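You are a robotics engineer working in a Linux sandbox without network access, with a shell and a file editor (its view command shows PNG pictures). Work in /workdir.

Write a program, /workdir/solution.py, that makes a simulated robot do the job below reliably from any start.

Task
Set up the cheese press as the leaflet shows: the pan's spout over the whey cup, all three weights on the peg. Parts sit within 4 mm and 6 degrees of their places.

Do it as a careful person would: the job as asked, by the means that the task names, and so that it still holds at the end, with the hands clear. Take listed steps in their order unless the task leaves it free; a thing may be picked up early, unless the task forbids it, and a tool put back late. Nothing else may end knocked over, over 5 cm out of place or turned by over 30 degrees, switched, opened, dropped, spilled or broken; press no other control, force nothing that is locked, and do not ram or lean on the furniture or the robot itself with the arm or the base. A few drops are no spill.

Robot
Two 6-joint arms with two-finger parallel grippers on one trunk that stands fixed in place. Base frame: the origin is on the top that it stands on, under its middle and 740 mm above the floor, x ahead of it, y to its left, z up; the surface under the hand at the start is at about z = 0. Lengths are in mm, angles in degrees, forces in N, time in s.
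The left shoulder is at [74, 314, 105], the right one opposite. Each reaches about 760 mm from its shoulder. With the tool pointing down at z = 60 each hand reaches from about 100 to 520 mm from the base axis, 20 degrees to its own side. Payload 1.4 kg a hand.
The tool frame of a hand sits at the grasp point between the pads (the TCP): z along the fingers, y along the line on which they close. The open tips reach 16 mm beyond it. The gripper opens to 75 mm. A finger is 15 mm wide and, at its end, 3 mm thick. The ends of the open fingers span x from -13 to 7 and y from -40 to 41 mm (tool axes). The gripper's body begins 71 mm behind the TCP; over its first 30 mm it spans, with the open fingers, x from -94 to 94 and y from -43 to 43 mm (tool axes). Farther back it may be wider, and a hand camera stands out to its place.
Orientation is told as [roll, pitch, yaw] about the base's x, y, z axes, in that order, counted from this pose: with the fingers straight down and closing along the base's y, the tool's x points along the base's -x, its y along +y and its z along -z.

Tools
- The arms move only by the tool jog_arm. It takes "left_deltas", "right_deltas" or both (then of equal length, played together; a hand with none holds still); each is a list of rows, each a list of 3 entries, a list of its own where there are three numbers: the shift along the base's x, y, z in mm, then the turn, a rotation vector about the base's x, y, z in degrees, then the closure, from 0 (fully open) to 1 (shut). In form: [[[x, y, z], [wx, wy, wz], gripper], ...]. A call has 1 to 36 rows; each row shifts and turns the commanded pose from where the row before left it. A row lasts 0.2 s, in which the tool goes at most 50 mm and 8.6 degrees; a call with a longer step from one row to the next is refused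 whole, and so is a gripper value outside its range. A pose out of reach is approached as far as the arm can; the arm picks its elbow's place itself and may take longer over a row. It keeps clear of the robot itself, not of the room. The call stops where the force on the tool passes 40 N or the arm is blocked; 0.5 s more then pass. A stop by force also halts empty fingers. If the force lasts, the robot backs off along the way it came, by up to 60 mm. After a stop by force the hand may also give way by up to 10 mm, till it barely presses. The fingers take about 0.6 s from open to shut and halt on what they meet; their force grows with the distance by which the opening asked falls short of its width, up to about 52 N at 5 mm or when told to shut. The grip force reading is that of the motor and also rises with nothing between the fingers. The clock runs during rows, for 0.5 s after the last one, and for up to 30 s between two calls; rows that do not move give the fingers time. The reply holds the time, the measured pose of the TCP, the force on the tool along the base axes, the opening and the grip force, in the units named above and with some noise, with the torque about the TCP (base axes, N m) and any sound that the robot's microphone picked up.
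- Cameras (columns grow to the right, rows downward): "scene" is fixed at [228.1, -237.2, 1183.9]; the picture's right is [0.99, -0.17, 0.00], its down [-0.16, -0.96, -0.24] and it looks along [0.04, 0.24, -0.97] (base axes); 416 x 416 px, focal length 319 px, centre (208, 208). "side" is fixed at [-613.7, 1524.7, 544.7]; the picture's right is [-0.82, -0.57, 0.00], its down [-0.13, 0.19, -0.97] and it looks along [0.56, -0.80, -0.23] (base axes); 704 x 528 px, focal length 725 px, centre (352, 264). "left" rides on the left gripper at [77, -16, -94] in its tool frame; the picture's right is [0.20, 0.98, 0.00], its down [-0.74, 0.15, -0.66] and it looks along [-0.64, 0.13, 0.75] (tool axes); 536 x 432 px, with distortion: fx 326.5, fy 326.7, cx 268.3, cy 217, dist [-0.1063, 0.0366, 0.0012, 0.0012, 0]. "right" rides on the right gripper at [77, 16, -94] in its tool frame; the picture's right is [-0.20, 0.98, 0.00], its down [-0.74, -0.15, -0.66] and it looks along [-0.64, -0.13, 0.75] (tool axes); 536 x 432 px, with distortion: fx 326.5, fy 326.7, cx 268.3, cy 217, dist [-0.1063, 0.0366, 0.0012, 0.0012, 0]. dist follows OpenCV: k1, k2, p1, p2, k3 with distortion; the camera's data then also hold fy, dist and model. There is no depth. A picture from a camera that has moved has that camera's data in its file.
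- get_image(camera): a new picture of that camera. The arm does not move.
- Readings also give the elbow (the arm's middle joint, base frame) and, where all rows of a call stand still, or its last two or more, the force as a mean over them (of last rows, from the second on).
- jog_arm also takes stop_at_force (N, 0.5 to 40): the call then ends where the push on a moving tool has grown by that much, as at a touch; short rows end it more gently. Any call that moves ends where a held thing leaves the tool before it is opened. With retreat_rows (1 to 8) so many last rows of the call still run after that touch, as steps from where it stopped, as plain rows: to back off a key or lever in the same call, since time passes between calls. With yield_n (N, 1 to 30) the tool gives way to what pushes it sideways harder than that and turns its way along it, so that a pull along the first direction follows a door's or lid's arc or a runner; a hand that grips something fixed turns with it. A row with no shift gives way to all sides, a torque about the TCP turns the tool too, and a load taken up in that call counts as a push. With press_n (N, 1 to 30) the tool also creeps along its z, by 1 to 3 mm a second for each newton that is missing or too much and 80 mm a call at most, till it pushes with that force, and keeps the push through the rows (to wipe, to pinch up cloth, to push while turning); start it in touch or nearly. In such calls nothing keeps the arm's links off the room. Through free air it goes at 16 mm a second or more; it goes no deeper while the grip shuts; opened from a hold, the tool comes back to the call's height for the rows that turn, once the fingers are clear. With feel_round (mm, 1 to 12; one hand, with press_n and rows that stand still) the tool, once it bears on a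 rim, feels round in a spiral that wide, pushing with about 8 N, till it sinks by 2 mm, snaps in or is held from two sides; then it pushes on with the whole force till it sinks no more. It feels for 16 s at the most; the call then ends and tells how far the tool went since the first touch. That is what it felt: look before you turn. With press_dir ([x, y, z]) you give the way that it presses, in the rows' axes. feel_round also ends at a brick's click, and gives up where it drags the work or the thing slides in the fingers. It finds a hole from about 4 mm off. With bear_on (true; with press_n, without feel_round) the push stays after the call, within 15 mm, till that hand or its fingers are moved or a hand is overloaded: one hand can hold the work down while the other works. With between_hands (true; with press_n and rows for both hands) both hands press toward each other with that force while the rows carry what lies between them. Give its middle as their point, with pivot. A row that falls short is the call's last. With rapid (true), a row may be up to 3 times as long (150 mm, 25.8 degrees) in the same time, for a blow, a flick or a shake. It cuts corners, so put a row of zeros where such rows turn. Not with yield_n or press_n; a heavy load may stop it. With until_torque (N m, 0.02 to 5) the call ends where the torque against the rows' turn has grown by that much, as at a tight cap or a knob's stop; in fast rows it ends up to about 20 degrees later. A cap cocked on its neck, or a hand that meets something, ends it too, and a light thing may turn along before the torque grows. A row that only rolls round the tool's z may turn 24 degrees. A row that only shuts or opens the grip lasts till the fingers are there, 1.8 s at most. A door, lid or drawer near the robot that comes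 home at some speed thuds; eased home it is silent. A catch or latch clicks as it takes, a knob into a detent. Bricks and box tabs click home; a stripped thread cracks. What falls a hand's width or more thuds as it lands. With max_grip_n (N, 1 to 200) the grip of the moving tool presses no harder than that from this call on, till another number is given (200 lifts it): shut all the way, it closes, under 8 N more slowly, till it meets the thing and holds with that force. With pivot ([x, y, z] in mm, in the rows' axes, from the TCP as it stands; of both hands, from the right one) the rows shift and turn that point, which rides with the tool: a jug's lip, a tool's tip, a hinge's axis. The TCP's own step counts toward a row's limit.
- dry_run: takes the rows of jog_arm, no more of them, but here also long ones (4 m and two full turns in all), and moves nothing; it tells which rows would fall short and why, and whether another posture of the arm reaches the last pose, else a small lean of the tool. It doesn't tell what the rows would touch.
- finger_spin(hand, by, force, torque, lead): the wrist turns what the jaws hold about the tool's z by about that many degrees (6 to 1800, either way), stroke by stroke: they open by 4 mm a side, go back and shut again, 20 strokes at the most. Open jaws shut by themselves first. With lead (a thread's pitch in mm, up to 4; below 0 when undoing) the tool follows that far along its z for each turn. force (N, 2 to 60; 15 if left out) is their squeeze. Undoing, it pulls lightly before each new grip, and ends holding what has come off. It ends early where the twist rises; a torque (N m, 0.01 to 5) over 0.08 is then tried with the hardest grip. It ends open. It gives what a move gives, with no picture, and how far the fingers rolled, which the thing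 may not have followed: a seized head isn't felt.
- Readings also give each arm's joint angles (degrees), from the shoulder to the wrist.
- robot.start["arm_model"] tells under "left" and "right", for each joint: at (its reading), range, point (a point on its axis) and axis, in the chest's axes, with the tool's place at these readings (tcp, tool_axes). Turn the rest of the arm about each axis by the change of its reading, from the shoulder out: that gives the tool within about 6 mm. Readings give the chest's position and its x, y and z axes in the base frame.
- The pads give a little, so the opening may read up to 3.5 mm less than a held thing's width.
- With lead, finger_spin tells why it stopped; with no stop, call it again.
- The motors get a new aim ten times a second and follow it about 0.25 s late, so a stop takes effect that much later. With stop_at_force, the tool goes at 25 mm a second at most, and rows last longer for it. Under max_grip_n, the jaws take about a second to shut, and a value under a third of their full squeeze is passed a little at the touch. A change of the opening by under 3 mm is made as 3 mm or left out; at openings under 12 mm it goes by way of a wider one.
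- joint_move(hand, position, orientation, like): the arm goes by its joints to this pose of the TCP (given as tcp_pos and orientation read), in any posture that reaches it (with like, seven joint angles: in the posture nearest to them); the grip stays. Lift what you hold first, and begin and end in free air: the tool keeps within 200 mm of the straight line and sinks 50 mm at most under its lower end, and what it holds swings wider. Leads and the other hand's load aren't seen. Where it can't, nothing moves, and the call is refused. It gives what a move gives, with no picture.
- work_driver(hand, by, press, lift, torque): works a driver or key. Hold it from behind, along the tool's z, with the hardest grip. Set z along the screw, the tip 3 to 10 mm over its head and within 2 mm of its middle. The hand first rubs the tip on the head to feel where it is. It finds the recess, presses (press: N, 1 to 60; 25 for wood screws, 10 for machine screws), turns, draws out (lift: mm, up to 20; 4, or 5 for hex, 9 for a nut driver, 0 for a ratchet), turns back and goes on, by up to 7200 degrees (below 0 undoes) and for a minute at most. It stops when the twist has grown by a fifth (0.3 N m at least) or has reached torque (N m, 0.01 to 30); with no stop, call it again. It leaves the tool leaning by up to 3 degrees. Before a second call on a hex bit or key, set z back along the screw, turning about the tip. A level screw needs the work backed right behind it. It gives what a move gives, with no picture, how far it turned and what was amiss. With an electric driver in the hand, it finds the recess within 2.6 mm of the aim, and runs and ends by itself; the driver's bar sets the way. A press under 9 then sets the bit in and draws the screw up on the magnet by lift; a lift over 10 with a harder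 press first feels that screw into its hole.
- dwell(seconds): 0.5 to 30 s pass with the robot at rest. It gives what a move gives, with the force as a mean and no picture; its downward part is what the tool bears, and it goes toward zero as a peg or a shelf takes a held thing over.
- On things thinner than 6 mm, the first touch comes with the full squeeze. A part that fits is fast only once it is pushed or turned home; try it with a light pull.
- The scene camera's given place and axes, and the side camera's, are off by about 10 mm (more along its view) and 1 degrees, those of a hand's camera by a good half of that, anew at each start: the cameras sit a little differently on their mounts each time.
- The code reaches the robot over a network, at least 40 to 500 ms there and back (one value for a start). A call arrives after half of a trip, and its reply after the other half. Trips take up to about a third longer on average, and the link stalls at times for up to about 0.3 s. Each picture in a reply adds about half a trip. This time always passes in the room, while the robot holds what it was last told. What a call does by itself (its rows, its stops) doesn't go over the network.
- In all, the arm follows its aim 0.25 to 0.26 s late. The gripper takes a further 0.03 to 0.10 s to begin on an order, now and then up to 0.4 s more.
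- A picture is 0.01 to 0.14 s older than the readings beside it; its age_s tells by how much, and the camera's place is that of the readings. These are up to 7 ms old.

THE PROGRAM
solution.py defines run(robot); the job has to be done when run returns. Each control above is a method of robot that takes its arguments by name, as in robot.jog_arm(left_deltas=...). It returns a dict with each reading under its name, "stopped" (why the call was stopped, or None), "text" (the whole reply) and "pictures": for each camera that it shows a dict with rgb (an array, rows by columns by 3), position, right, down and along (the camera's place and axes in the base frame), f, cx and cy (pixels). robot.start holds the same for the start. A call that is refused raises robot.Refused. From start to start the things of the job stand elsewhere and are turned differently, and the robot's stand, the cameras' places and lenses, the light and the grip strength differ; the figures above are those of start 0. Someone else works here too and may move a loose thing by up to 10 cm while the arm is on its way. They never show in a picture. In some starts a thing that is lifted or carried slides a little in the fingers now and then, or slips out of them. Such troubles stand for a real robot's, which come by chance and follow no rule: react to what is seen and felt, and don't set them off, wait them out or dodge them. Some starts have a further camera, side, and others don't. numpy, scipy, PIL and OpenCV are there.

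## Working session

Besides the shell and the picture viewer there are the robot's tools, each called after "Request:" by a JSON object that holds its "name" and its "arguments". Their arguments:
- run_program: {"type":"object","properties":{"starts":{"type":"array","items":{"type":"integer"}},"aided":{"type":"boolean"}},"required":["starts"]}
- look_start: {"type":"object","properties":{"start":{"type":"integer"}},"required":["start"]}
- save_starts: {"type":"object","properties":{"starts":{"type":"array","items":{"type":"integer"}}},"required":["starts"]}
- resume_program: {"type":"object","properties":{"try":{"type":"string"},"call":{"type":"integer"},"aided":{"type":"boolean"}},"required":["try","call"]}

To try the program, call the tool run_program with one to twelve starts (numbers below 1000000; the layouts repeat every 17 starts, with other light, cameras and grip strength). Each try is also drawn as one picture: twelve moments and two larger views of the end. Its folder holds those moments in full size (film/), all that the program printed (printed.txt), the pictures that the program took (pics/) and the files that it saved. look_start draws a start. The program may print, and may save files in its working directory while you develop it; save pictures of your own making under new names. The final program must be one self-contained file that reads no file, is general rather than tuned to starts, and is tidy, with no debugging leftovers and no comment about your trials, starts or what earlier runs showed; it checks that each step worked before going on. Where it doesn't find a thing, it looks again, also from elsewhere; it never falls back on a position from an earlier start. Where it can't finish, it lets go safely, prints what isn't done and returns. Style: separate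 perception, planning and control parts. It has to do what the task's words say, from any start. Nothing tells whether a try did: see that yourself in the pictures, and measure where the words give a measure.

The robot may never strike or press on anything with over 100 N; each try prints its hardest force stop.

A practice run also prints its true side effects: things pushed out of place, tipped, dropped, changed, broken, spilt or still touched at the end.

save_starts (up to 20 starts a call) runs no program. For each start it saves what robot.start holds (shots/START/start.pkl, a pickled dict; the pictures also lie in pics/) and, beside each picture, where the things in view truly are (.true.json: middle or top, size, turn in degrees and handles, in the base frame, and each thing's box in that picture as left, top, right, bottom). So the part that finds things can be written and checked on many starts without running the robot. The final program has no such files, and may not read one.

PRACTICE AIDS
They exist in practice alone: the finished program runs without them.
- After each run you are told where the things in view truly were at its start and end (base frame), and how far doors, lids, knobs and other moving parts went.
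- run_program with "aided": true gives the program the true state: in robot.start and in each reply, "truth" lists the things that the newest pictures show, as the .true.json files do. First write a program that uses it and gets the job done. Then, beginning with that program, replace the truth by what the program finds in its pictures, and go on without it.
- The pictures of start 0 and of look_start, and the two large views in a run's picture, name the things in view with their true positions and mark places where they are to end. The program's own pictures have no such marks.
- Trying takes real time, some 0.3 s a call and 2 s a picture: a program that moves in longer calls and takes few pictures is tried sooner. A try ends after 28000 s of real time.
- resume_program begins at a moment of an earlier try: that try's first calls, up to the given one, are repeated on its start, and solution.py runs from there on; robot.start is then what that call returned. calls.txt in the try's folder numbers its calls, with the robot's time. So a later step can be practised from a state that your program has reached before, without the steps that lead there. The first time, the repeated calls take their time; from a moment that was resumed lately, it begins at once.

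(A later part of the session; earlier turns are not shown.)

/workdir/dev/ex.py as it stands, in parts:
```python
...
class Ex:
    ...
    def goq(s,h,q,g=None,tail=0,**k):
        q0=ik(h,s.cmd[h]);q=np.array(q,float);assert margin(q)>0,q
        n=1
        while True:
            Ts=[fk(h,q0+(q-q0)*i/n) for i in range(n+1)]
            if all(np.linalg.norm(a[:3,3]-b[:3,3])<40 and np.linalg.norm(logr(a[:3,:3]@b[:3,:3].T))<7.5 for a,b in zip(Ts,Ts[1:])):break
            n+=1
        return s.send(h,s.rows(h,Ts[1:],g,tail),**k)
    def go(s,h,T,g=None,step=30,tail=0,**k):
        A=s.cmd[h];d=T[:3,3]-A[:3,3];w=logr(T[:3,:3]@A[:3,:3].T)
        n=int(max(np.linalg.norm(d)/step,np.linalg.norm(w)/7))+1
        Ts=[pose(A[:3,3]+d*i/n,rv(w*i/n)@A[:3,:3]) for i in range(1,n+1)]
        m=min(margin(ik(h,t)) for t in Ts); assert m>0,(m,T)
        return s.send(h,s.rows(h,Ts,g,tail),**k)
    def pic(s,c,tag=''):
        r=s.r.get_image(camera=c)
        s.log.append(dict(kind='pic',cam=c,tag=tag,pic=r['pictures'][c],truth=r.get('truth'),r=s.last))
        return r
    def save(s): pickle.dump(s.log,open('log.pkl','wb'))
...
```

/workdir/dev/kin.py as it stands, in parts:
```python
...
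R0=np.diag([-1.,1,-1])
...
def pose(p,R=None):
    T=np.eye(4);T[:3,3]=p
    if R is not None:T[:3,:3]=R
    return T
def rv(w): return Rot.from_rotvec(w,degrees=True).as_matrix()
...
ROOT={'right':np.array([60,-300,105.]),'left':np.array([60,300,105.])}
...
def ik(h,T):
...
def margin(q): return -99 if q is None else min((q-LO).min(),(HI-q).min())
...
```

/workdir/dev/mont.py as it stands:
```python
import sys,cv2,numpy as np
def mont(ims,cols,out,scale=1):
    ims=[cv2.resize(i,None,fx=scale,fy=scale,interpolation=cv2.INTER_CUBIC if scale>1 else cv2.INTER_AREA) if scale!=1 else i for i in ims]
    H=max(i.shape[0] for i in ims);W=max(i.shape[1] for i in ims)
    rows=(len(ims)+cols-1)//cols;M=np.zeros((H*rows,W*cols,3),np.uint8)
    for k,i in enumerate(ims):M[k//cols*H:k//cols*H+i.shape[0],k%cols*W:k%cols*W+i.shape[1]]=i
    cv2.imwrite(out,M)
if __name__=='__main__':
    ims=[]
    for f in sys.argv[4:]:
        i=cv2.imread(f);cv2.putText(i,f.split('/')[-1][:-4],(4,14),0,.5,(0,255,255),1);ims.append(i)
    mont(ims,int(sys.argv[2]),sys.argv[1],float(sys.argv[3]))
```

View /workdir/tmp/a.png

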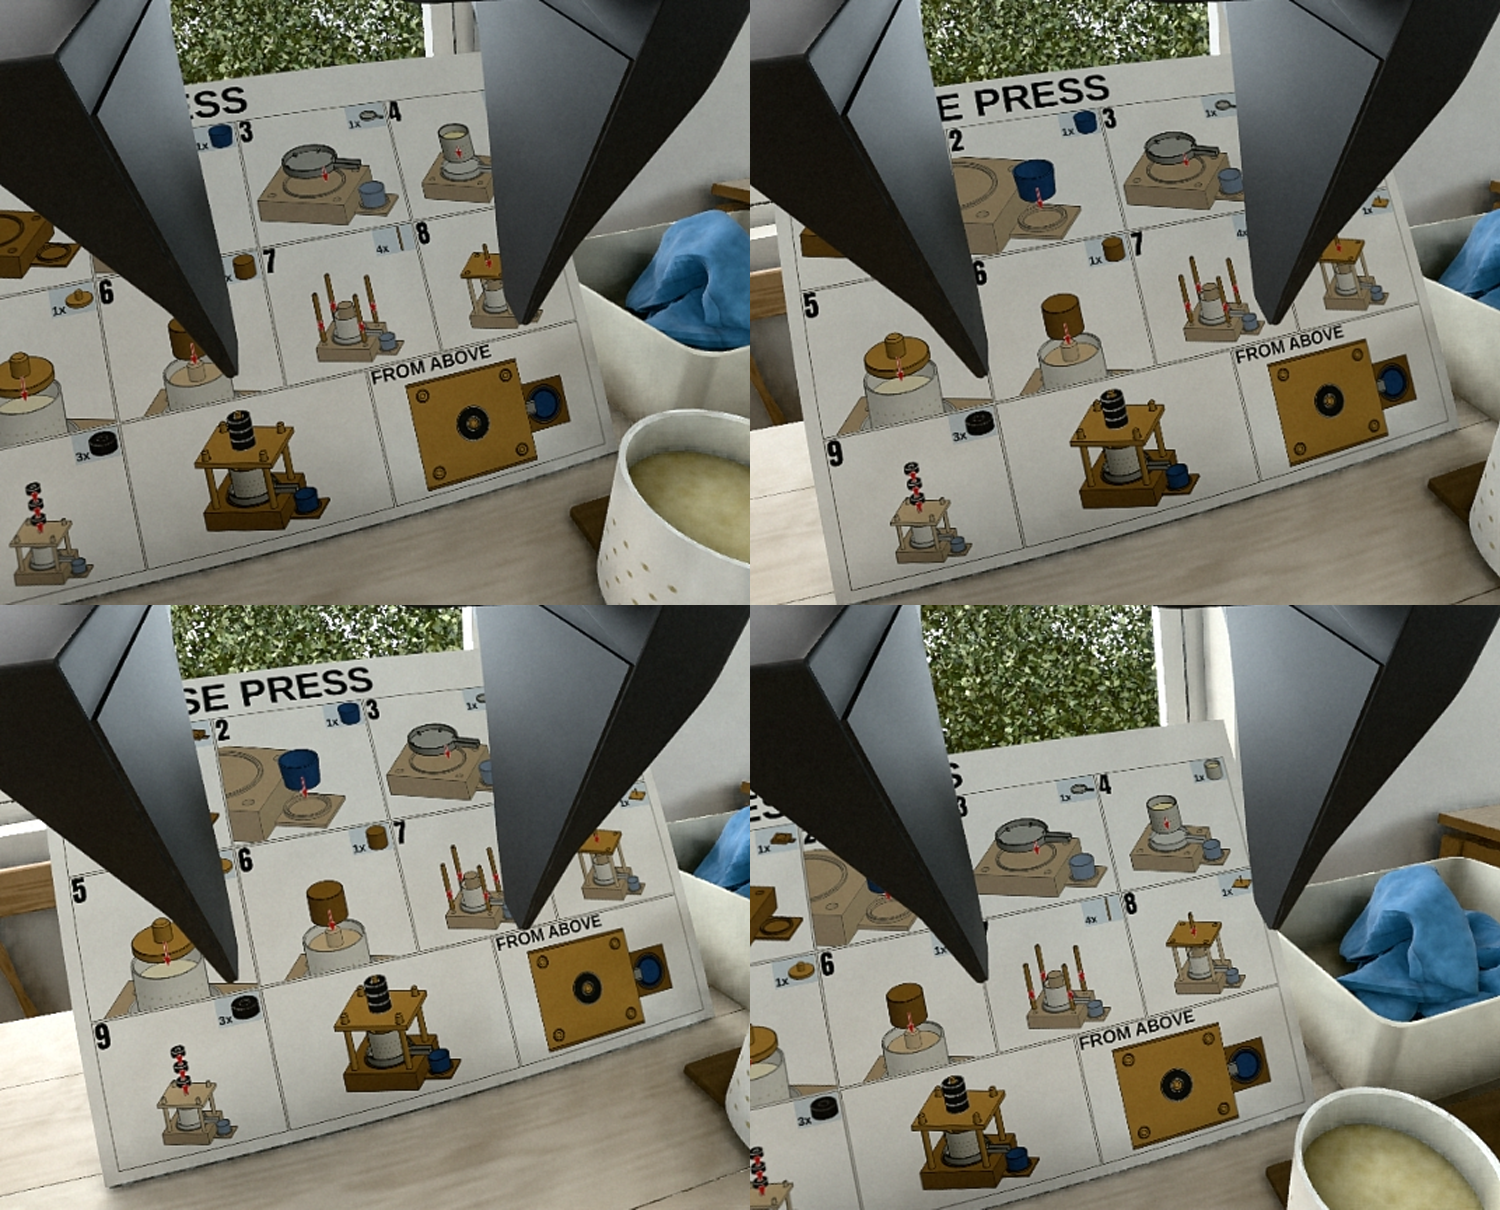

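```bash
cd /workdir; cat > solution.py <<'E'
import sys; sys.path.insert(0,'/workdir/dev')
from ex import *
import traceback
def cyl(h,phi,r,z,th,az=0):
    return pose(ROOT[h]*[1,1,0]+[r*np.cos(np.radians(phi)),r*np.sin(np.radians(phi)),z],rv([0,0,phi+az])@rv([0,-th,0])@R0)
def body(e,close):
    for h in('left','right'):
        T=e.cmd[h].copy();d=T[:3,3]-ROOT[h];phi=np.degrees(np.arctan2(d[1],d[0]));r=np.hypot(*d[:2])
        e.go(h,pose([*T[:2,3],170],rv(-12*np.array([-np.sin(np.radians(phi)),np.cos(np.radians(phi)),0]))@T[:3,:3]))
        e.goq(h,ik(h,cyl(h,phi,230,180,10)))
        e.goq(h,ik(h,cyl(h,100 if h=='left' else -100,230,180,10)))
    e.pic('scene','parked')
    for h,sg in(('left',1),('right',-1)):
        e.pic(h,'parked')
        for phi,r,z,th in((45,230,175,8),(0,230,175,8),(-35,230,175,8),(0,330,170,10),(-55,300,200,22)):
            e.goq(h,ik(h,cyl(h,sg*phi,r,z,th)),tail=1);e.pic(h,'survey')
        e.goq(h,ik(h,cyl(h,0,230,180,10)))
def run(robot):
    sys.stdout=open('out.txt','w',buffering=1)
    e=Ex(robot)
    try: body(e,0)
    except Exception: traceback.print_exc(file=sys.stdout)
    e.save()
E
cat > tmp/chk.py <<'E'
import sys,pickle;sys.path.insert(0,'/workdir');sys.path.insert(0,'/workdir/dev')
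from solution import *
class F:
    def __init__(s,st): s.start=st
    def jog_arm(s,**k): return dict(text='',stopped=None)
    def get_image(s,camera): return dict(pictures={camera:None})
for i in range(17):
    st=pickle.load(open(f'/workdir/shots/{i}/start.pkl','rb'));body(Ex(F(st)),0)
    print(i,st['left_tcp_pos'],st['right_tcp_pos'],np.round(st['pictures']['scene']['position']),round(st['pictures']['scene']['f']),st['pictures']['scene']['rgb'].shape)
print('max z by r (rows) and tilt (cols), margin 4')
print('     ',list(range(-10,61,10)))
for r in range(120,681,40):
    print(r,[max([z for z in range(10,420,5) if margin(ik('right',cyl('right',0,r,z,th)))>4] or [0]) for th in range(-10,61,10)])
E
python3 tmp/chk.py
```

```text
   ! None ['']
   ! None ['']
   ! None ['']
   ! None ['']
   ! None ['']
   ! None ['']
   ! None ['']
   ! None ['']
   ! None ['']
   ! None ['']
   ! None ['']
   ! None ['']
   ! None ['']
   ! None ['']
   ! None ['']
   ! None ['']
   ! None ['']
   ! None ['']
0 [223.5, 508.0, 115.9] [398.8, -294.4, 121.1] [ 228. -237. 1184.] 319 (416, 416, 3)
   ! None ['']
   ! None ['']
   ! None ['']
   ! None ['']
   ! None ['']
   ! None ['']
   ! None ['']
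   ! None ['']
   ! None ['']
   ! None ['']
   ! None ['']
   ! None ['']
   ! None ['']
   ! None ['']
   ! None ['']
   ! None ['']
   ! None ['']
   ! None ['']
1 [246.6, 489.7, 113.9] [398.7, -295.2, 120.7] [  38. -265. 1200.] 352 (416, 416, 3)
   ! None ['']
   ! None ['']
   ! None ['']
   ! None ['']
   ! None ['']
   ! None ['']
   ! None ['']
   ! None ['']
   ! None ['']
   ! None ['']
   ! None ['']
   ! None ['']
   ! None ['']
   ! None ['']
   ! None ['']
   ! None ['']
   ! None ['']
   ! None ['']
2 [259.3, 475.7, 116.6] [396.4, -295.3, 123.3] [-124. -187. 1541.] 502 (416, 416, 3)
   ! None ['']
   ! None ['']
   ! None ['']
   ! None ['']
   ! None ['']
   ! None ['']
   ! None ['']
   ! None ['']
   ! None ['']
   ! None ['']
   ! None ['']
   ! None ['']
   ! None ['']
   ! None ['']
   ! None ['']
   ! None ['']
   ! None ['']
   ! None ['']
3 [195.9, 524.8, 115.3] [398.6, -294.5, 121.0] [ -29.  299. 1164.] 316 (416, 416, 3)
   ! None ['']
   ! None ['']
   ! None ['']
   ! None ['']
   ! None ['']
   ! None ['']
   ! None ['']
   ! None ['']
   ! None ['']
   ! None ['']
   ! None ['']
   ! None ['']
   ! None ['']
   ! None ['']
   ! None ['']
   ! None ['']
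   ! None ['']
   ! None ['']
4 [254.9, 482.1, 113.0] [399.9, -295.0, 120.3] [   0.  -83. 1201.] 305 (416, 416, 3)
   ! None ['']
   ! None ['']
   ! None ['']
   ! None ['']
   ! None ['']
   ! None ['']
   ! None ['']
   ! None ['']
   ! None ['']
   ! None ['']
   ! None ['']
   ! None ['']
   ! None ['']
   ! None ['']
   ! None ['']
   ! None ['']
   ! None ['']
   ! None ['']
5 [230.2, 502.5, 114.1] [399.7, -295.2, 120.5] [ 284.  -48. 1227.] 282 (416, 416, 3)
   ! None ['']
   ! None ['']
   ! None ['']
   ! None ['']
   ! None ['']
   ! None ['']
   ! None ['']
   ! None ['']
   ! None ['']
   ! None ['']
   ! None ['']
   ! None ['']
   ! None ['']
   ! None ['']
   ! None ['']
   ! None ['']
   ! None ['']
   ! None ['']
6 [237.9, 496.9, 114.4] [398.9, -294.8, 120.7] [-244. -157. 1490.] 466 (416, 416, 3)
   ! None ['']
   ! None ['']
   ! None ['']
   ! None ['']
   ! None ['']
   ! None ['']
   ! None ['']
   ! None ['']
   ! None ['']
   ! None ['']
   ! None ['']
   ! None ['']
   ! None ['']
   ! None ['']
   ! None ['']
   ! None ['']
   ! None ['']
   ! None ['']
7 [320.7, 544.2, 116.4] [398.5, -295.6, 120.9] [ -96. -148. 1519.] 466 (416, 416, 3)
   ! None ['']
   ! None ['']
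   ! None ['']
   ! None ['']
   ! None ['']
   ! None ['']
   ! None ['']
   ! None ['']
   ! None ['']
   ! None ['']
   ! None ['']
   ! None ['']
   ! None ['']
   ! None ['']
   ! None ['']
   ! None ['']
   ! None ['']
   ! None ['']
8 [216.5, 512.5, 114.7] [398.9, -295.2, 121.1] [  36.  228. 1208.] 305 (416, 416, 3)
   ! None ['']
   ! None ['']
   ! None ['']
   ! None ['']
   ! None ['']
   ! None ['']
   ! None ['']
   ! None ['']
   ! None ['']
   ! None ['']
   ! None ['']
   ! None ['']
   ! None ['']
   ! None ['']
   ! None ['']
   ! None ['']
   ! None ['']
   ! None ['']
9 [207.2, 518.1, 115.1] [398.8, -295.1, 120.9] [ -10.  441. 1154.] 323 (416, 416, 3)
   ! None ['']
   ! None ['']
   ! None ['']
   ! None ['']
   ! None ['']
   ! None ['']
   ! None ['']
   ! None ['']
   ! None ['']
   ! None ['']
   ! None ['']
   ! None ['']
   ! None ['']
   ! None ['']
   ! None ['']
   ! None ['']
   ! None ['']
   ! None ['']
10 [249.6, 487.8, 125.1] [395.6, -295.0, 127.7] [  42. -183. 1198.] 353 (416, 416, 3)
   ! None ['']
   ! None ['']
   ! None ['']
   ! None ['']
   ! None ['']
   ! None ['']
   ! None ['']
   ! None ['']
   ! None ['']
   ! None ['']
   ! None ['']
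   ! None ['']
   ! None ['']
   ! None ['']
   ! None ['']
   ! None ['']
   ! None ['']
   ! None ['']
11 [250.6, 489.2, 119.9] [398.7, -295.2, 121.0] [-132.  -40. 1177.] 328 (416, 416, 3)
   ! None ['']
   ! None ['']
   ! None ['']
   ! None ['']
   ! None ['']
   ! None ['']
   ! None ['']
   ! None ['']
   ! None ['']
   ! None ['']
   ! None ['']
   ! None ['']
   ! None ['']
   ! None ['']
   ! None ['']
   ! None ['']
   ! None ['']
   ! None ['']
12 [257.6, 480.6, 116.9] [399.0, -294.9, 120.6] [-143. -222. 1532.] 482 (416, 416, 3)
   ! None ['']
   ! None ['']
   ! None ['']
   ! None ['']
   ! None ['']
   ! None ['']
   ! None ['']
   ! None ['']
   ! None ['']
   ! None ['']
   ! None ['']
   ! None ['']
   ! None ['']
   ! None ['']
   ! None ['']
   ! None ['']
   ! None ['']
   ! None ['']
13 [239.3, 496.7, 115.3] [398.0, -294.5, 120.5] [ -21. -141. 1181.] 350 (416, 416, 3)
   ! None ['']
   ! None ['']
   ! None ['']
   ! None ['']
   ! None ['']
   ! None ['']
   ! None ['']
   ! None ['']
   ! None ['']
   ! None ['']
   ! None ['']
   ! None ['']
   ! None ['']
   ! None ['']
   ! None ['']
   ! None ['']
   ! None ['']
   ! None ['']
14 [251.7, 488.3, 119.2] [398.4, -294.4, 120.4] [-160. -219. 1500.] 474 (416, 416, 3)
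   ! None ['']
   ! None ['']
   ! None ['']
   ! None ['']
   ! None ['']
   ! None ['']
   ! None ['']
   ! None ['']
   ! None ['']
   ! None ['']
   ! None ['']
   ! None ['']
   ! None ['']
   ! None ['']
   ! None ['']
   ! None ['']
   ! None ['']
   ! None ['']
15 [238.8, 500.1, 114.2] [399.5, -295.2, 121.0] [ 185.  304. 1188.] 379 (416, 416, 3)
   ! None ['']
   ! None ['']
   ! None ['']
   ! None ['']
   ! None ['']
   ! None ['']
   ! None ['']
   ! None ['']
   ! None ['']
   ! None ['']
   ! None ['']
   ! None ['']
   ! None ['']
   ! None ['']
   ! None ['']
   ! None ['']
   ! None ['']
   ! None ['']
16 [229.9, 503.4, 113.7] [400.4, -294.4, 120.3] [-156. -118. 1152.] 354 (416, 416, 3)
max z by r (rows) and tilt (cols), margin 4
      [-10, 0, 10, 20, 30, 40, 50, 60]
120 [120, 140, 160, 185, 220, 260, 310, 0]
160 [125, 150, 180, 210, 250, 295, 345, 400]
200 [125, 160, 195, 230, 270, 315, 365, 415]
240 [120, 160, 200, 240, 285, 330, 380, 415]
280 [110, 155, 200, 245, 290, 340, 390, 415]
320 [90, 145, 190, 240, 290, 340, 390, 415]
360 [65, 125, 180, 230, 285, 335, 385, 415]
400 [20, 95, 160, 215, 270, 325, 375, 415]
440 [0, 50, 125, 190, 250, 305, 360, 405]
480 [0, 0, 80, 155, 220, 280, 330, 380]
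520 [0, 0, 0, 95, 175, 240, 300, 355]
560 [0, 0, 0, 0, 110, 190, 260, 320]
600 [0, 0, 0, 0, 10, 125, 210, 280]
640 [0, 0, 0, 0, 0, 20, 140, 225]
680 [0, 0, 0, 0, 0, 0, 25, 150]
```

Request:
{"name": "run_program", "arguments": {"starts": [34,36,37,39,41,42,43,44,46,50], "aided": true}}

```text
start 34: the program ran to its end; ended at 40 s after 31 calls; force stops 0; side effects: none; picture: runs/009_start34/film.png
truly, at the start (base frame, mm): cheese press base middle [297.0, 138.0, 27.0], turned -8.0 degrees; guide post middle [504.0, 553.0, 101.0], turned -90.0 degrees; guide post middle [504.0, 498.0, 101.0], turned -90.0 degrees; guide post middle [504.0, 443.0, 101.0], turned -90.0 degrees; guide post middle [504.0, 388.0, 101.0], turned -90.0 degrees; whey cup middle [231.0, -482.0, 28.0], turned -23.0 degrees; drip pan middle [267.0, -210.0, 18.0], turned -114.0 degrees; filled cheese mould middle [429.0, -242.0, 48.0], turned -159.0 degrees; round follower middle [430.0, -395.0, 27.0], turned -90.0 degrees; pusher block middle [322.0, -391.0, 31.0], turned 161.0 degrees; pressing plate middle [329.0, 472.0, 61.0], turned -90.0 degrees; iron weight middle [226.0, 312.0, 18.0], turned 40.0 degrees; iron weight middle [313.0, 291.0, 21.0], turned -180.0 degrees; iron weight middle [469.0, 316.0, 21.0], turned -90.0 degrees; right press board middle [345.0, -365.0, 4.0], turned -90.0 degrees; left press board middle [389.0, 427.0, 17.0], turned -90.0 degrees
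truly, at the end (base frame, mm): cheese press base middle [297.0, 138.0, 27.0], turned -8.0 degrees; guide post middle [504.0, 553.0, 101.0], turned -90.0 degrees; guide post middle [504.0, 498.0, 101.0], turned -90.0 degrees; guide post middle [504.0, 443.0, 101.0], turned -90.0 degrees; guide post middle [504.0, 388.0, 101.0], turned -90.0 degrees; whey cup middle [231.0, -482.0, 28.0], turned -23.0 degrees; drip pan middle [267.0, -210.0, 18.0], turned -114.0 degrees; filled cheese mould middle [429.0, -242.0, 48.0], turned -159.0 degrees; round follower middle [430.0, -395.0, 27.0], turned -90.0 degrees; pusher block middle [322.0, -391.0, 31.0], turned 161.0 degrees; pressing plate middle [329.0, 472.0, 61.0], turned -90.0 degrees; iron weight middle [226.0, 312.0, 18.0], turned 40.0 degrees; iron weight middle [313.0, 291.0, 21.0], turned -180.0 degrees; iron weight middle [469.0, 316.0, 21.0], turned -90.0 degrees; right press board middle [345.0, -365.0, 4.0], turned -90.0 degrees; left press board middle [389.0, 427.0, 17.0], turned -90.0 degrees

start 36: the program ran to its end; ended at 41 s after 31 calls; force stops 0; side effects: none; picture: runs/009_start36/film.png
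truly, at the start (base frame, mm): cheese press base middle [333.0, 94.0, 27.0], turned 176.0 degrees; guide post middle [503.0, 552.0, 101.0], turned -89.0 degrees; guide post middle [504.0, 497.0, 101.0], turned -89.0 degrees; guide post middle [505.0, 442.0, 101.0], turned -89.0 degrees; guide post middle [506.0, 387.0, 101.0], turned -89.0 degrees; whey cup middle [295.0, -484.0, 28.0], turned -174.0 degrees; drip pan middle [238.0, -339.0, 18.0], turned 61.0 degrees; filled cheese mould middle [402.0, -284.0, 48.0], turned -86.0 degrees; round follower middle [419.0, -398.0, 27.0], turned -86.0 degrees; pusher block middle [180.0, -511.0, 28.0], turned -109.0 degrees; pressing plate middle [357.0, 476.0, 61.0], turned -86.0 degrees; iron weight middle [250.0, 316.0, 21.0], turned -59.0 degrees; iron weight middle [388.0, 294.0, 21.0], turned -21.0 degrees; iron weight middle [472.0, 314.0, 21.0], turned -89.0 degrees; right press board middle [333.0, -374.0, 4.0], turned -86.0 degrees; left press board middle [390.0, 425.0, 17.0], turned -89.0 degrees
truly, at the end (base frame, mm): cheese press base middle [333.0, 94.0, 27.0], turned 176.0 degrees; guide post middle [503.0, 552.0, 101.0], turned -89.0 degrees; guide post middle [504.0, 497.0, 101.0], turned -89.0 degrees; guide post middle [505.0, 442.0, 101.0], turned -89.0 degrees; guide post middle [506.0, 387.0, 101.0], turned -89.0 degrees; whey cup middle [295.0, -484.0, 28.0], turned -174.0 degrees; drip pan middle [238.0, -339.0, 18.0], turned 61.0 degrees; filled cheese mould middle [402.0, -284.0, 48.0], turned -86.0 degrees; round follower middle [419.0, -398.0, 27.0], turned -86.0 degrees; pusher block middle [180.0, -511.0, 28.0], turned -109.0 degrees; pressing plate middle [357.0, 476.0, 61.0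], turned -86.0 degrees; iron weight middle [250.0, 316.0, 21.0], turned -59.0 degrees; iron weight middle [388.0, 294.0, 21.0], turned -21.0 degrees; iron weight middle [472.0, 314.0, 21.0], turned -89.0 degrees; right press board middle [333.0, -374.0, 4.0], turned -86.0 degrees; left press board middle [390.0, 425.0, 17.0], turned -89.0 degrees

start 37: the program ran to its end; ended at 38 s after 31 calls; force stops 0; side effects: none; picture: runs/009_start37/film.png
truly, at the start (base frame, mm): cheese press base middle [330.0, 217.0, 27.0], turned -171.0 degrees; guide post middle [482.0, 638.0, 101.0], turned -90.0 degrees; guide post middle [481.0, 583.0, 101.0], turned -90.0 degrees; guide post middle [481.0, 528.0, 101.0], turned -90.0 degrees; guide post middle [481.0, 473.0, 101.0], turned -90.0 degrees; whey cup middle [182.0, -383.0, 25.0], turned -25.0 degrees; drip pan middle [207.0, -218.0, 18.0], turned -106.0 degrees; filled cheese mould middle [432.0, -182.0, 48.0], turned -174.0 degrees; round follower middle [430.0, -295.0, 27.0], turned -90.0 degrees; pusher block middle [408.0, -389.0, 31.0], turned -171.0 degrees; pressing plate middle [327.0, 574.0, 61.0], turned 5.0 degrees; iron weight middle [265.0, 402.0, 21.0], turned -90.0 degrees; iron weight middle [355.0, 402.0, 21.0], turned -90.0 degrees; iron weight middle [445.0, 401.0, 21.0], turned -90.0 degrees; right press board middle [345.0, -265.0, 4.0], turned -90.0 degrees; left press board middle [366.0, 514.0, 17.0], turned -90.0 degrees
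truly, at the end (base frame, mm): cheese press base middle [330.0, 217.0, 27.0], turned -171.0 degrees; guide post middle [482.0, 638.0, 101.0], turned -90.0 degrees; guide post middle [481.0, 583.0, 101.0], turned -90.0 degrees; guide post middle [481.0, 528.0, 101.0], turned -90.0 degrees; guide post middle [481.0, 473.0, 101.0], turned -90.0 degrees; whey cup middle [182.0, -383.0, 25.0], turned -25.0 degrees; drip pan middle [207.0, -218.0, 18.0], turned -106.0 degrees; filled cheese mould middle [432.0, -182.0, 48.0], turned -174.0 degrees; round follower middle [430.0, -295.0, 27.0], turned -90.0 degrees; pusher block middle [408.0, -389.0, 31.0], turned -171.0 degrees; pressing plate middle [327.0, 574.0, 61.0], turned 5.0 degrees; iron weight middle [265.0, 402.0, 21.0], turned -90.0 degrees; iron weight middle [355.0, 402.0, 21.0], turned -90.0 degrees; iron weight middle [445.0, 401.0, 21.0], turned -90.0 degrees; right press board middle [345.0, -265.0, 4.0], turned -90.0 degrees; left press board middle [366.0, 514.0, 17.0], turned -90.0 degrees

start 39: the program ran to its end; ended at 50 s after 31 calls; force stops 0; side effects: none; picture: runs/009_start39/film.png
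truly, at the start (base frame, mm): cheese press base middle [350.0, 171.0, 27.0], turned 159.0 degrees; guide post middle [511.0, 607.0, 101.0], turned -92.0 degrees; guide post middle [509.0, 552.0, 101.0], turned -92.0 degrees; guide post middle [508.0, 497.0, 101.0], turned -92.0 degrees; guide post middle [506.0, 442.0, 101.0], turned -92.0 degrees; whey cup middle [317.0, -440.0, 28.0], turned -160.0 degrees; drip pan middle [231.0, -260.0, 18.0], turned 131.0 degrees; filled cheese mould middle [409.0, -183.0, 48.0], turned -147.0 degrees; round follower middle [430.0, -345.0, 27.0], turned -90.0 degrees; pusher block middle [465.0, -451.0, 31.0], turned -91.0 degrees; pressing plate middle [334.0, 532.0, 61.0], turned -92.0 degrees; iron weight middle [232.0, 371.0, 20.0], turned -60.0 degrees; iron weight middle [368.0, 357.0, 21.0], turned -1.0 degrees; iron weight middle [447.0, 355.0, 21.0], turned -12.0 degrees; right press board middle [345.0, -315.0, 4.0], turned -90.0 degrees; left press board middle [392.0, 485.0, 17.0], turned -92.0 degrees
truly, at the end (base frame, mm): cheese press base middle [350.0, 171.0, 27.0], turned 159.0 degrees; guide post middle [511.0, 607.0, 101.0], turned -92.0 degrees; guide post middle [509.0, 552.0, 101.0], turned -92.0 degrees; guide post middle [508.0, 497.0, 101.0], turned -92.0 degrees; guide post middle [506.0, 442.0, 101.0], turned -92.0 degrees; whey cup middle [317.0, -440.0, 28.0], turned -160.0 degrees; drip pan middle [231.0, -260.0, 18.0], turned 131.0 degrees; filled cheese mould middle [409.0, -183.0, 48.0], turned -147.0 degrees; round follower middle [430.0, -345.0, 27.0], turned -90.0 degrees; pusher block middle [465.0, -451.0, 31.0], turned -91.0 degrees; pressing plate middle [334.0, 532.0, 61.0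], turned -92.0 degrees; iron weight middle [232.0, 371.0, 20.0], turned -60.0 degrees; iron weight middle [368.0, 357.0, 21.0], turned -1.0 degrees; iron weight middle [447.0, 355.0, 21.0], turned -12.0 degrees; right press board middle [345.0, -315.0, 4.0], turned -90.0 degrees; left press board middle [392.0, 485.0, 17.0], turned -92.0 degrees

start 41: the program ran to its end; ended at 41 s after 31 calls; force stops 0; side effects: none; picture: runs/009_start41/film.png
truly, at the start (base frame, mm): cheese press base middle [223.0, 100.0, 27.0], turned -174.0 degrees; guide post middle [505.0, 500.0, 101.0], turned -90.0 degrees; guide post middle [505.0, 445.0, 101.0], turned -90.0 degrees; guide post middle [505.0, 390.0, 101.0], turned -90.0 degrees; guide post middle [505.0, 335.0, 101.0], turned -90.0 degrees; whey cup middle [193.0, -533.0, 28.0], turned 43.0 degrees; drip pan middle [236.0, -262.0, 18.0], turned -158.0 degrees; filled cheese mould middle [400.0, -319.0, 48.0], turned -87.0 degrees; round follower middle [417.0, -433.0, 27.0], turned -87.0 degrees; pusher block middle [328.0, -521.0, 31.0], turned -15.0 degrees; pressing plate middle [242.0, 441.0, 61.0], turned -92.0 degrees; iron weight middle [397.0, 342.0, 21.0], turned -116.0 degrees; iron weight middle [380.0, 263.0, 21.0], turned -90.0 degrees; iron weight middle [470.0, 263.0, 21.0], turned -90.0 degrees; right press board middle [330.0, -408.0, 4.0], turned -87.0 degrees; left press board middle [390.0, 375.0, 17.0], turned -90.0 degrees
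truly, at the end (base frame, mm): cheese press base middle [223.0, 100.0, 27.0], turned -174.0 degrees; guide post middle [505.0, 500.0, 101.0], turned -90.0 degrees; guide post middle [505.0, 445.0, 101.0], turned -90.0 degrees; guide post middle [505.0, 390.0, 101.0], turned -90.0 degrees; guide post middle [505.0, 335.0, 101.0], turned -90.0 degrees; whey cup middle [193.0, -533.0, 28.0], turned 43.0 degrees; drip pan middle [236.0, -262.0, 18.0], turned -158.0 degrees; filled cheese mould middle [400.0, -319.0, 48.0], turned -87.0 degrees; round follower middle [417.0, -433.0, 27.0], turned -87.0 degrees; pusher block middle [328.0, -521.0, 31.0], turned -15.0 degrees; pressing plate middle [242.0, 441.0, 61.0], turned -92.0 degrees; iron weight middle [397.0, 342.0, 21.0], turned -116.0 degrees; iron weight middle [380.0, 263.0, 21.0], turned -90.0 degrees; iron weight middle [470.0, 263.0, 21.0], turned -90.0 degrees; right press board middle [330.0, -408.0, 4.0], turned -87.0 degrees; left press board middle [390.0, 375.0, 17.0], turned -90.0 degrees

start 42: the program ran to its end; ended at 38 s after 31 calls; force stops 0; side effects: none; picture: runs/009_start42/film.png
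truly, at the start (base frame, mm): cheese press base middle [374.0, 163.0, 27.0], turned 108.0 degrees; guide post middle [505.0, 650.0, 101.0], turned -90.0 degrees; guide post middle [505.0, 595.0, 101.0], turned -90.0 degrees; guide post middle [505.0, 540.0, 101.0], turned -90.0 degrees; guide post middle [505.0, 485.0, 101.0], turned -90.0 degrees; whey cup middle [292.0, -352.0, 28.0], turned 116.0 degrees; drip pan middle [230.0, -212.0, 18.0], turned 154.0 degrees; filled cheese mould middle [411.0, -178.0, 48.0], turned -89.0 degrees; round follower middle [427.0, -314.0, 27.0], turned -43.0 degrees; pusher block middle [370.0, -424.0, 28.0], turned -178.0 degrees; pressing plate middle [330.0, 570.0, 61.0], turned -90.0 degrees; iron weight middle [241.0, 423.0, 21.0], turned 165.0 degrees; iron weight middle [380.0, 413.0, 21.0], turned -90.0 degrees; iron weight middle [470.0, 413.0, 21.0], turned -90.0 degrees; right press board middle [338.0, -264.0, 4.0], turned -89.0 degrees; left press board middle [390.0, 525.0, 17.0], turned -90.0 degrees
truly, at the end (base frame, mm): cheese press base middle [374.0, 163.0, 27.0], turned 108.0 degrees; guide post middle [505.0, 650.0, 101.0], turned -90.0 degrees; guide post middle [505.0, 595.0, 101.0], turned -90.0 degrees; guide post middle [505.0, 540.0, 101.0], turned -90.0 degrees; guide post middle [505.0, 485.0, 101.0], turned -90.0 degrees; whey cup middle [292.0, -352.0, 28.0], turned 116.0 degrees; drip pan middle [230.0, -212.0, 18.0], turned 154.0 degrees; filled cheese mould middle [411.0, -178.0, 48.0], turned -89.0 degrees; round follower middle [427.0, -314.0, 27.0], turned -43.0 degrees; pusher block middle [370.0, -424.0, 28.0], turned -178.0 degrees; pressing plate middle [330.0, 570.0, 61.0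], turned -90.0 degrees; iron weight middle [241.0, 423.0, 21.0], turned 165.0 degrees; iron weight middle [380.0, 413.0, 21.0], turned -90.0 degrees; iron weight middle [470.0, 413.0, 21.0], turned -90.0 degrees; right press board middle [338.0, -264.0, 4.0], turned -89.0 degrees; left press board middle [390.0, 525.0, 17.0], turned -90.0 degrees

start 43: the program ran to its end; ended at 44 s after 31 calls; force stops 0; side effects: none; picture: runs/009_start43/film.png
truly, at the start (base frame, mm): cheese press base middle [334.0, 157.0, 27.0], turned -88.0 degrees; guide post middle [500.0, 642.0, 101.0], turned -89.0 degrees; guide post middle [500.0, 587.0, 101.0], turned -89.0 degrees; guide post middle [501.0, 532.0, 101.0], turned -89.0 degrees; guide post middle [502.0, 477.0, 101.0], turned -89.0 degrees; whey cup middle [292.0, -378.0, 28.0], turned -30.0 degrees; drip pan middle [202.0, -231.0, 18.0], turned 97.0 degrees; filled cheese mould middle [420.0, -180.0, 48.0], turned -90.0 degrees; round follower middle [385.0, -291.0, 27.0], turned -85.0 degrees; pusher block middle [455.0, -399.0, 31.0], turned 72.0 degrees; pressing plate middle [296.0, 565.0, 61.0], turned -8.0 degrees; iron weight middle [278.0, 400.0, 21.0], turned -5.0 degrees; iron weight middle [379.0, 403.0, 21.0], turned -89.0 degrees; iron weight middle [469.0, 405.0, 21.0], turned -89.0 degrees; right press board middle [345.0, -265.0, 4.0], turned -90.0 degrees; left press board middle [387.0, 515.0, 17.0], turned -89.0 degrees
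truly, at the end (base frame, mm): cheese press base middle [334.0, 157.0, 27.0], turned -88.0 degrees; guide post middle [500.0, 642.0, 101.0], turned -89.0 degrees; guide post middle [500.0, 587.0, 101.0], turned -89.0 degrees; guide post middle [501.0, 532.0, 101.0], turned -89.0 degrees; guide post middle [502.0, 477.0, 101.0], turned -89.0 degrees; whey cup middle [292.0, -378.0, 28.0], turned -30.0 degrees; drip pan middle [202.0, -231.0, 18.0], turned 97.0 degrees; filled cheese mould middle [420.0, -180.0, 48.0], turned -90.0 degrees; round follower middle [385.0, -291.0, 27.0], turned -85.0 degrees; pusher block middle [455.0, -399.0, 31.0], turned 72.0 degrees; pressing plate middle [296.0, 565.0, 61.0], turned -8.0 degrees; iron weight middle [278.0, 400.0, 21.0], turned -5.0 degrees; iron weight middle [379.0, 403.0, 21.0], turned -89.0 degrees; iron weight middle [469.0, 405.0, 21.0], turned -89.0 degrees; right press board middle [345.0, -265.0, 4.0], turned -90.0 degrees; left press board middle [387.0, 515.0, 17.0], turned -89.0 degrees

start 44: the program ran to its end; ended at 45 s after 31 calls; force stops 0; side effects: none; picture: runs/009_start44/film.png
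truly, at the start (base frame, mm): cheese press base middle [398.0, 53.0, 27.0], turned -93.0 degrees; guide post middle [500.0, 542.0, 101.0], turned -90.0 degrees; guide post middle [500.0, 487.0, 101.0], turned -90.0 degrees; guide post middle [500.0, 432.0, 101.0], turned -90.0 degrees; guide post middle [499.0, 377.0, 101.0], turned -90.0 degrees; whey cup middle [198.0, -492.0, 28.0], turned -162.0 degrees; drip pan middle [229.0, -202.0, 18.0], turned 128.0 degrees; filled cheese mould middle [408.0, -260.0, 48.0], turned 160.0 degrees; round follower middle [405.0, -381.0, 27.0], turned -89.0 degrees; pusher block middle [343.0, -513.0, 28.0], turned -180.0 degrees; pressing plate middle [312.0, 440.0, 61.0], turned -8.0 degrees; iron weight middle [245.0, 290.0, 21.0], turned 156.0 degrees; iron weight middle [374.0, 305.0, 21.0], turned -90.0 degrees; iron weight middle [464.0, 305.0, 21.0], turned -90.0 degrees; right press board middle [320.0, -352.0, 4.0], turned -89.0 degrees; left press board middle [384.0, 417.0, 17.0], turned -90.0 degrees
truly, at the end (base frame, mm): cheese press base middle [398.0, 53.0, 27.0], turned -93.0 degrees; guide post middle [500.0, 542.0, 101.0], turned -90.0 degrees; guide post middle [500.0, 487.0, 101.0], turned -90.0 degrees; guide post middle [500.0, 432.0, 101.0], turned -90.0 degrees; guide post middle [499.0, 377.0, 101.0], turned -90.0 degrees; whey cup middle [198.0, -492.0, 28.0], turned -162.0 degrees; drip pan middle [229.0, -202.0, 18.0], turned 128.0 degrees; filled cheese mould middle [408.0, -260.0, 48.0], turned 160.0 degrees; round follower middle [405.0, -381.0, 27.0], turned -89.0 degrees; pusher block middle [343.0, -513.0, 28.0], turned -180.0 degrees; pressing plate middle [312.0, 440.0, 61.0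], turned -8.0 degrees; iron weight middle [245.0, 290.0, 21.0], turned 156.0 degrees; iron weight middle [374.0, 305.0, 21.0], turned -90.0 degrees; iron weight middle [464.0, 305.0, 21.0], turned -90.0 degrees; right press board middle [320.0, -352.0, 4.0], turned -89.0 degrees; left press board middle [384.0, 417.0, 17.0], turned -90.0 degrees

start 46: the program ran to its end; ended at 38 s after 31 calls; force stops 0; side effects: none; picture: runs/009_start46/film.png
truly, at the start (base frame, mm): cheese press base middle [349.0, 71.0, 27.0], turned -111.0 degrees; guide post middle [505.0, 550.0, 101.0], turned -90.0 degrees; guide post middle [505.0, 495.0, 101.0], turned -90.0 degrees; guide post middle [505.0, 440.0, 101.0], turned -90.0 degrees; guide post middle [505.0, 385.0, 101.0], turned -90.0 degrees; whey cup middle [261.0, -525.0, 26.0], turned -12.0 degrees; drip pan middle [225.0, -317.0, 18.0], turned 95.0 degrees; filled cheese mould middle [390.0, -271.0, 48.0], turned -172.0 degrees; round follower middle [430.0, -395.0, 27.0], turned -90.0 degrees; pusher block middle [373.0, -499.0, 31.0], turned -168.0 degrees; pressing plate middle [389.0, 452.0, 61.0], turned -90.0 degrees; iron weight middle [235.0, 320.0, 20.0], turned -89.0 degrees; iron weight middle [369.0, 301.0, 21.0], turned -127.0 degrees; iron weight middle [470.0, 313.0, 21.0], turned -90.0 degrees; right press board middle [345.0, -365.0, 4.0], turned -90.0 degrees; left press board middle [390.0, 425.0, 17.0], turned -90.0 degrees
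truly, at the end (base frame, mm): cheese press base middle [349.0, 71.0, 27.0], turned -111.0 degrees; guide post middle [505.0, 550.0, 101.0], turned -90.0 degrees; guide post middle [505.0, 495.0, 101.0], turned -90.0 degrees; guide post middle [505.0, 440.0, 101.0], turned -90.0 degrees; guide post middle [505.0, 385.0, 101.0], turned -90.0 degrees; whey cup middle [261.0, -525.0, 26.0], turned -12.0 degrees; drip pan middle [225.0, -317.0, 18.0], turned 95.0 degrees; filled cheese mould middle [390.0, -271.0, 48.0], turned -172.0 degrees; round follower middle [430.0, -395.0, 27.0], turned -90.0 degrees; pusher block middle [373.0, -499.0, 31.0], turned -168.0 degrees; pressing plate middle [389.0, 452.0, 61.0], turned -90.0 degrees; iron weight middle [235.0, 320.0, 20.0], turned -89.0 degrees; iron weight middle [369.0, 301.0, 21.0], turned -127.0 degrees; iron weight middle [470.0, 313.0, 21.0], turned -90.0 degrees; right press board middle [345.0, -365.0, 4.0], turned -90.0 degrees; left press board middle [390.0, 425.0, 17.0], turned -90.0 degrees

start 50: the program ran to its end; ended at 42 s after 31 calls; force stops 0; side effects: none; picture: runs/009_start50/film.png
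truly, at the start (base frame, mm): cheese press base middle [246.0, 102.0, 27.0], turned -122.0 degrees; guide post middle [505.0, 550.0, 101.0], turned -90.0 degrees; guide post middle [505.0, 495.0, 101.0], turned -90.0 degrees; guide post middle [505.0, 440.0, 101.0], turned -90.0 degrees; guide post middle [505.0, 385.0, 101.0], turned -90.0 degrees; whey cup middle [268.0, -490.0, 28.0], turned 81.0 degrees; drip pan middle [257.0, -214.0, 18.0], turned -61.0 degrees; filled cheese mould middle [411.0, -234.0, 48.0], turned -178.0 degrees; round follower middle [448.0, -485.0, 27.0], turned -173.0 degrees; pusher block middle [183.0, -462.0, 28.0], turned 26.0 degrees; pressing plate middle [286.0, 470.0, 61.0], turned -156.0 degrees; iron weight middle [290.0, 313.0, 21.0], turned -90.0 degrees; iron weight middle [380.0, 313.0, 21.0], turned -90.0 degrees; iron weight middle [469.0, 289.0, 21.0], turned -140.0 degrees; right press board middle [345.0, -365.0, 4.0], turned -90.0 degrees; left press board middle [390.0, 425.0, 17.0], turned -90.0 degrees
truly, at the end (base frame, mm): cheese press base middle [246.0, 102.0, 27.0], turned -122.0 degrees; guide post middle [505.0, 550.0, 101.0], turned -90.0 degrees; guide post middle [505.0, 495.0, 101.0], turned -90.0 degrees; guide post middle [505.0, 440.0, 101.0], turned -90.0 degrees; guide post middle [505.0, 385.0, 101.0], turned -90.0 degrees; whey cup middle [268.0, -490.0, 28.0], turned 81.0 degrees; drip pan middle [257.0, -214.0, 18.0], turned -61.0 degrees; filled cheese mould middle [411.0, -234.0, 48.0], turned -178.0 degrees; round follower middle [448.0, -485.0, 27.0], turned -173.0 degrees; pusher block middle [183.0, -462.0, 28.0], turned 26.0 degrees; pressing plate middle [286.0, 470.0, 61.0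], turned -156.0 degrees; iron weight middle [290.0, 313.0, 21.0], turned -90.0 degrees; iron weight middle [380.0, 313.0, 21.0], turned -90.0 degrees; iron weight middle [469.0, 289.0, 21.0], turned -140.0 degrees; right press board middle [345.0, -365.0, 4.0], turned -90.0 degrees; left press board middle [390.0, 425.0, 17.0], turned -90.0 degrees
```

```bash
cd /workdir; cat runs/009_start*/out.txt | sort | uniq -c | cut -c1-200; ls runs/009_start34/pics | grep png | tr '\n' ' '; python3 dev/mont.py tmp/a.png 4 1.15 runs/009_start*/pics/007_scene.png
```

```text
000_left.png 000_right.png 000_scene.png 000_side.png 009_scene.png 010_left.png 012_left.png 015_left.png 017_left.png 019_left.png 022_left.png 024_right.png 026_right.png 029_right.png 031_right.png 034_right.png 036_right.png [ WARN:0@0.054] global loadsave.cpp:275 findDecoder imread_('runs/009_start*/pics/007_scene.png'): can't open/read file: check file path/integrity
Traceback (most recent call last):
  File "/workdir/dev/mont.py", line 12, in <module>
    mont(ims,int(sys.argv[2]),sys.argv[1],float(sys.argv[3]))
    ~~~~^^^^^^^^^^^^^^^^^^^^^^^^^^^^^^^^^^^^^^^^^^^^^^^^^^^^^
  File "/workdir/dev/mont.py", line 3, in mont
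    ims=[cv2.resize(i,None,fx=scale,fy=scale,interpolation=cv2.INTER_CUBIC if scale>1 else cv2.INTER_AREA) if scale!=1 else i for i in ims]
         ~~~~~~~~~~^^^^^^^^^^^^^^^^^^^^^^^^^^^^^^^^^^^^^^^^^^^^^^^^^^^^^^^^^^^^^^^^^^^^^^^^^^^^^^^^^^^^^^^
cv2.error: OpenCV(4.12.0) /io/opencv/modules/imgproc/src/resize.cpp:4208: error: (-215:Assertion failed) !ssize.empty() in function 'resize'
```

View /workdir/tmp/a.png

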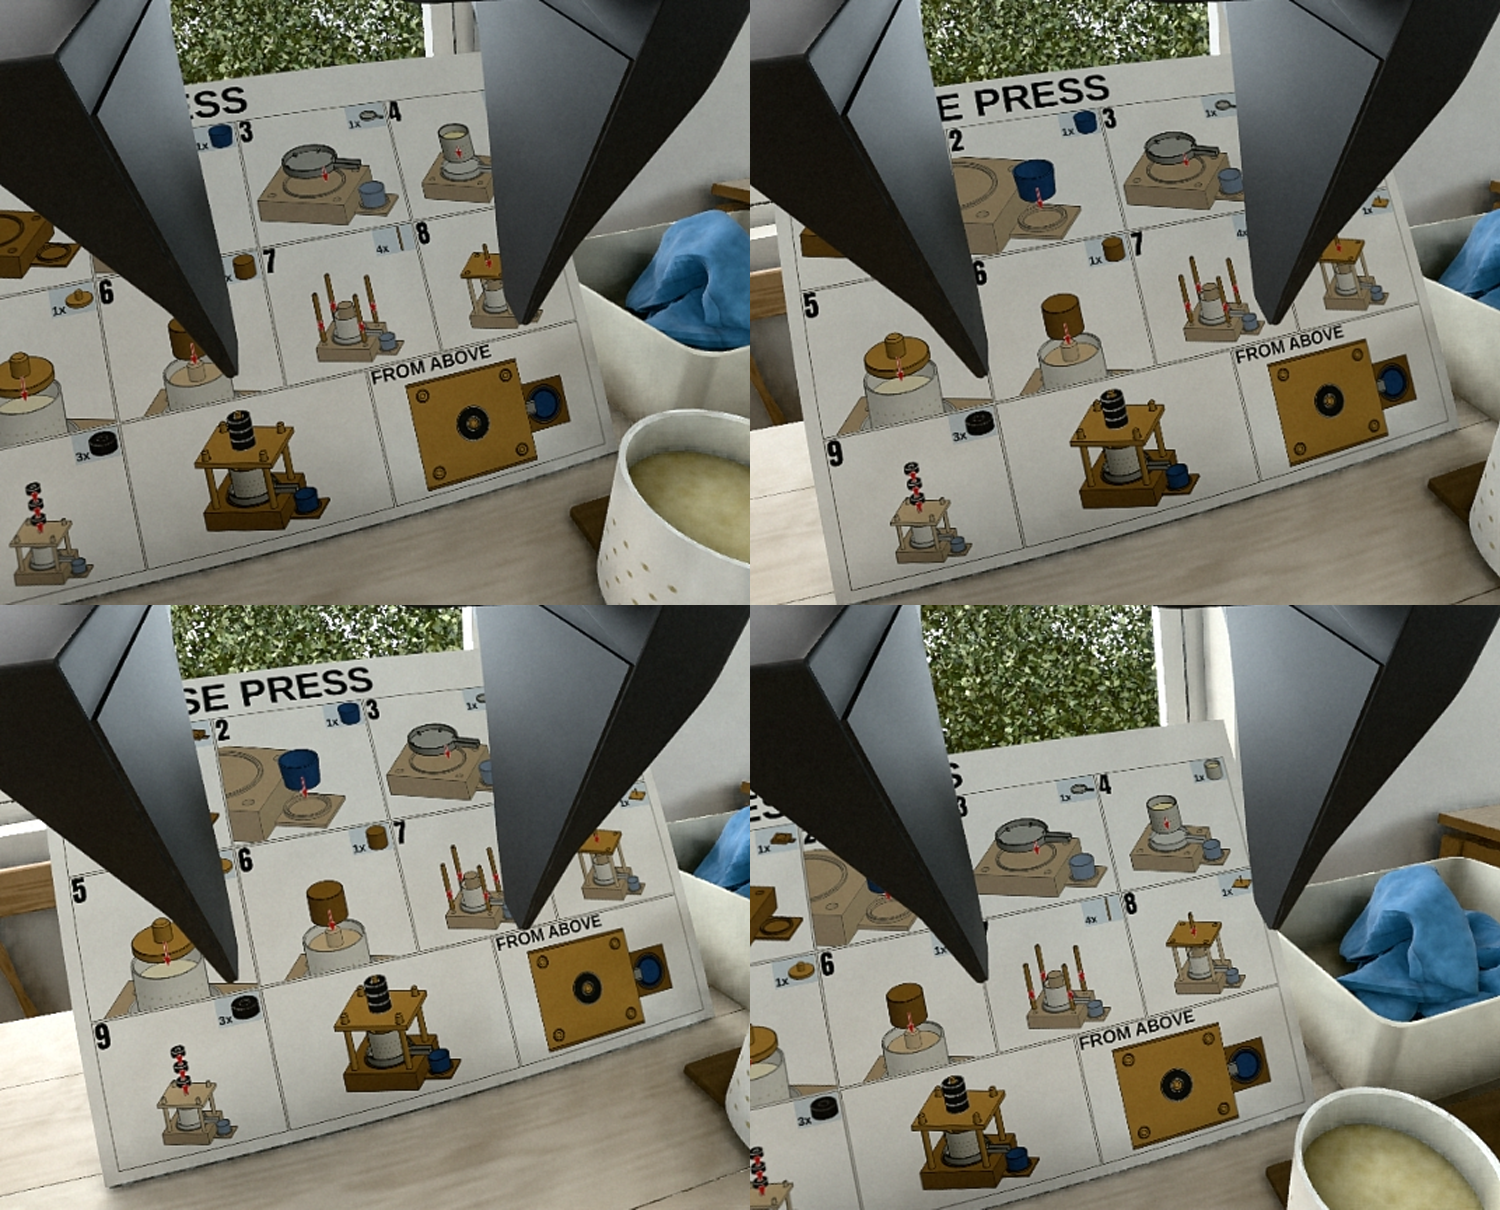

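```bash
cd /workdir; python3 dev/mont.py tmp/a.png 4 1.1 $(ls runs/009_start*/pics/*_scene.png | grep -v 000_)
```

```text
(no output)
```

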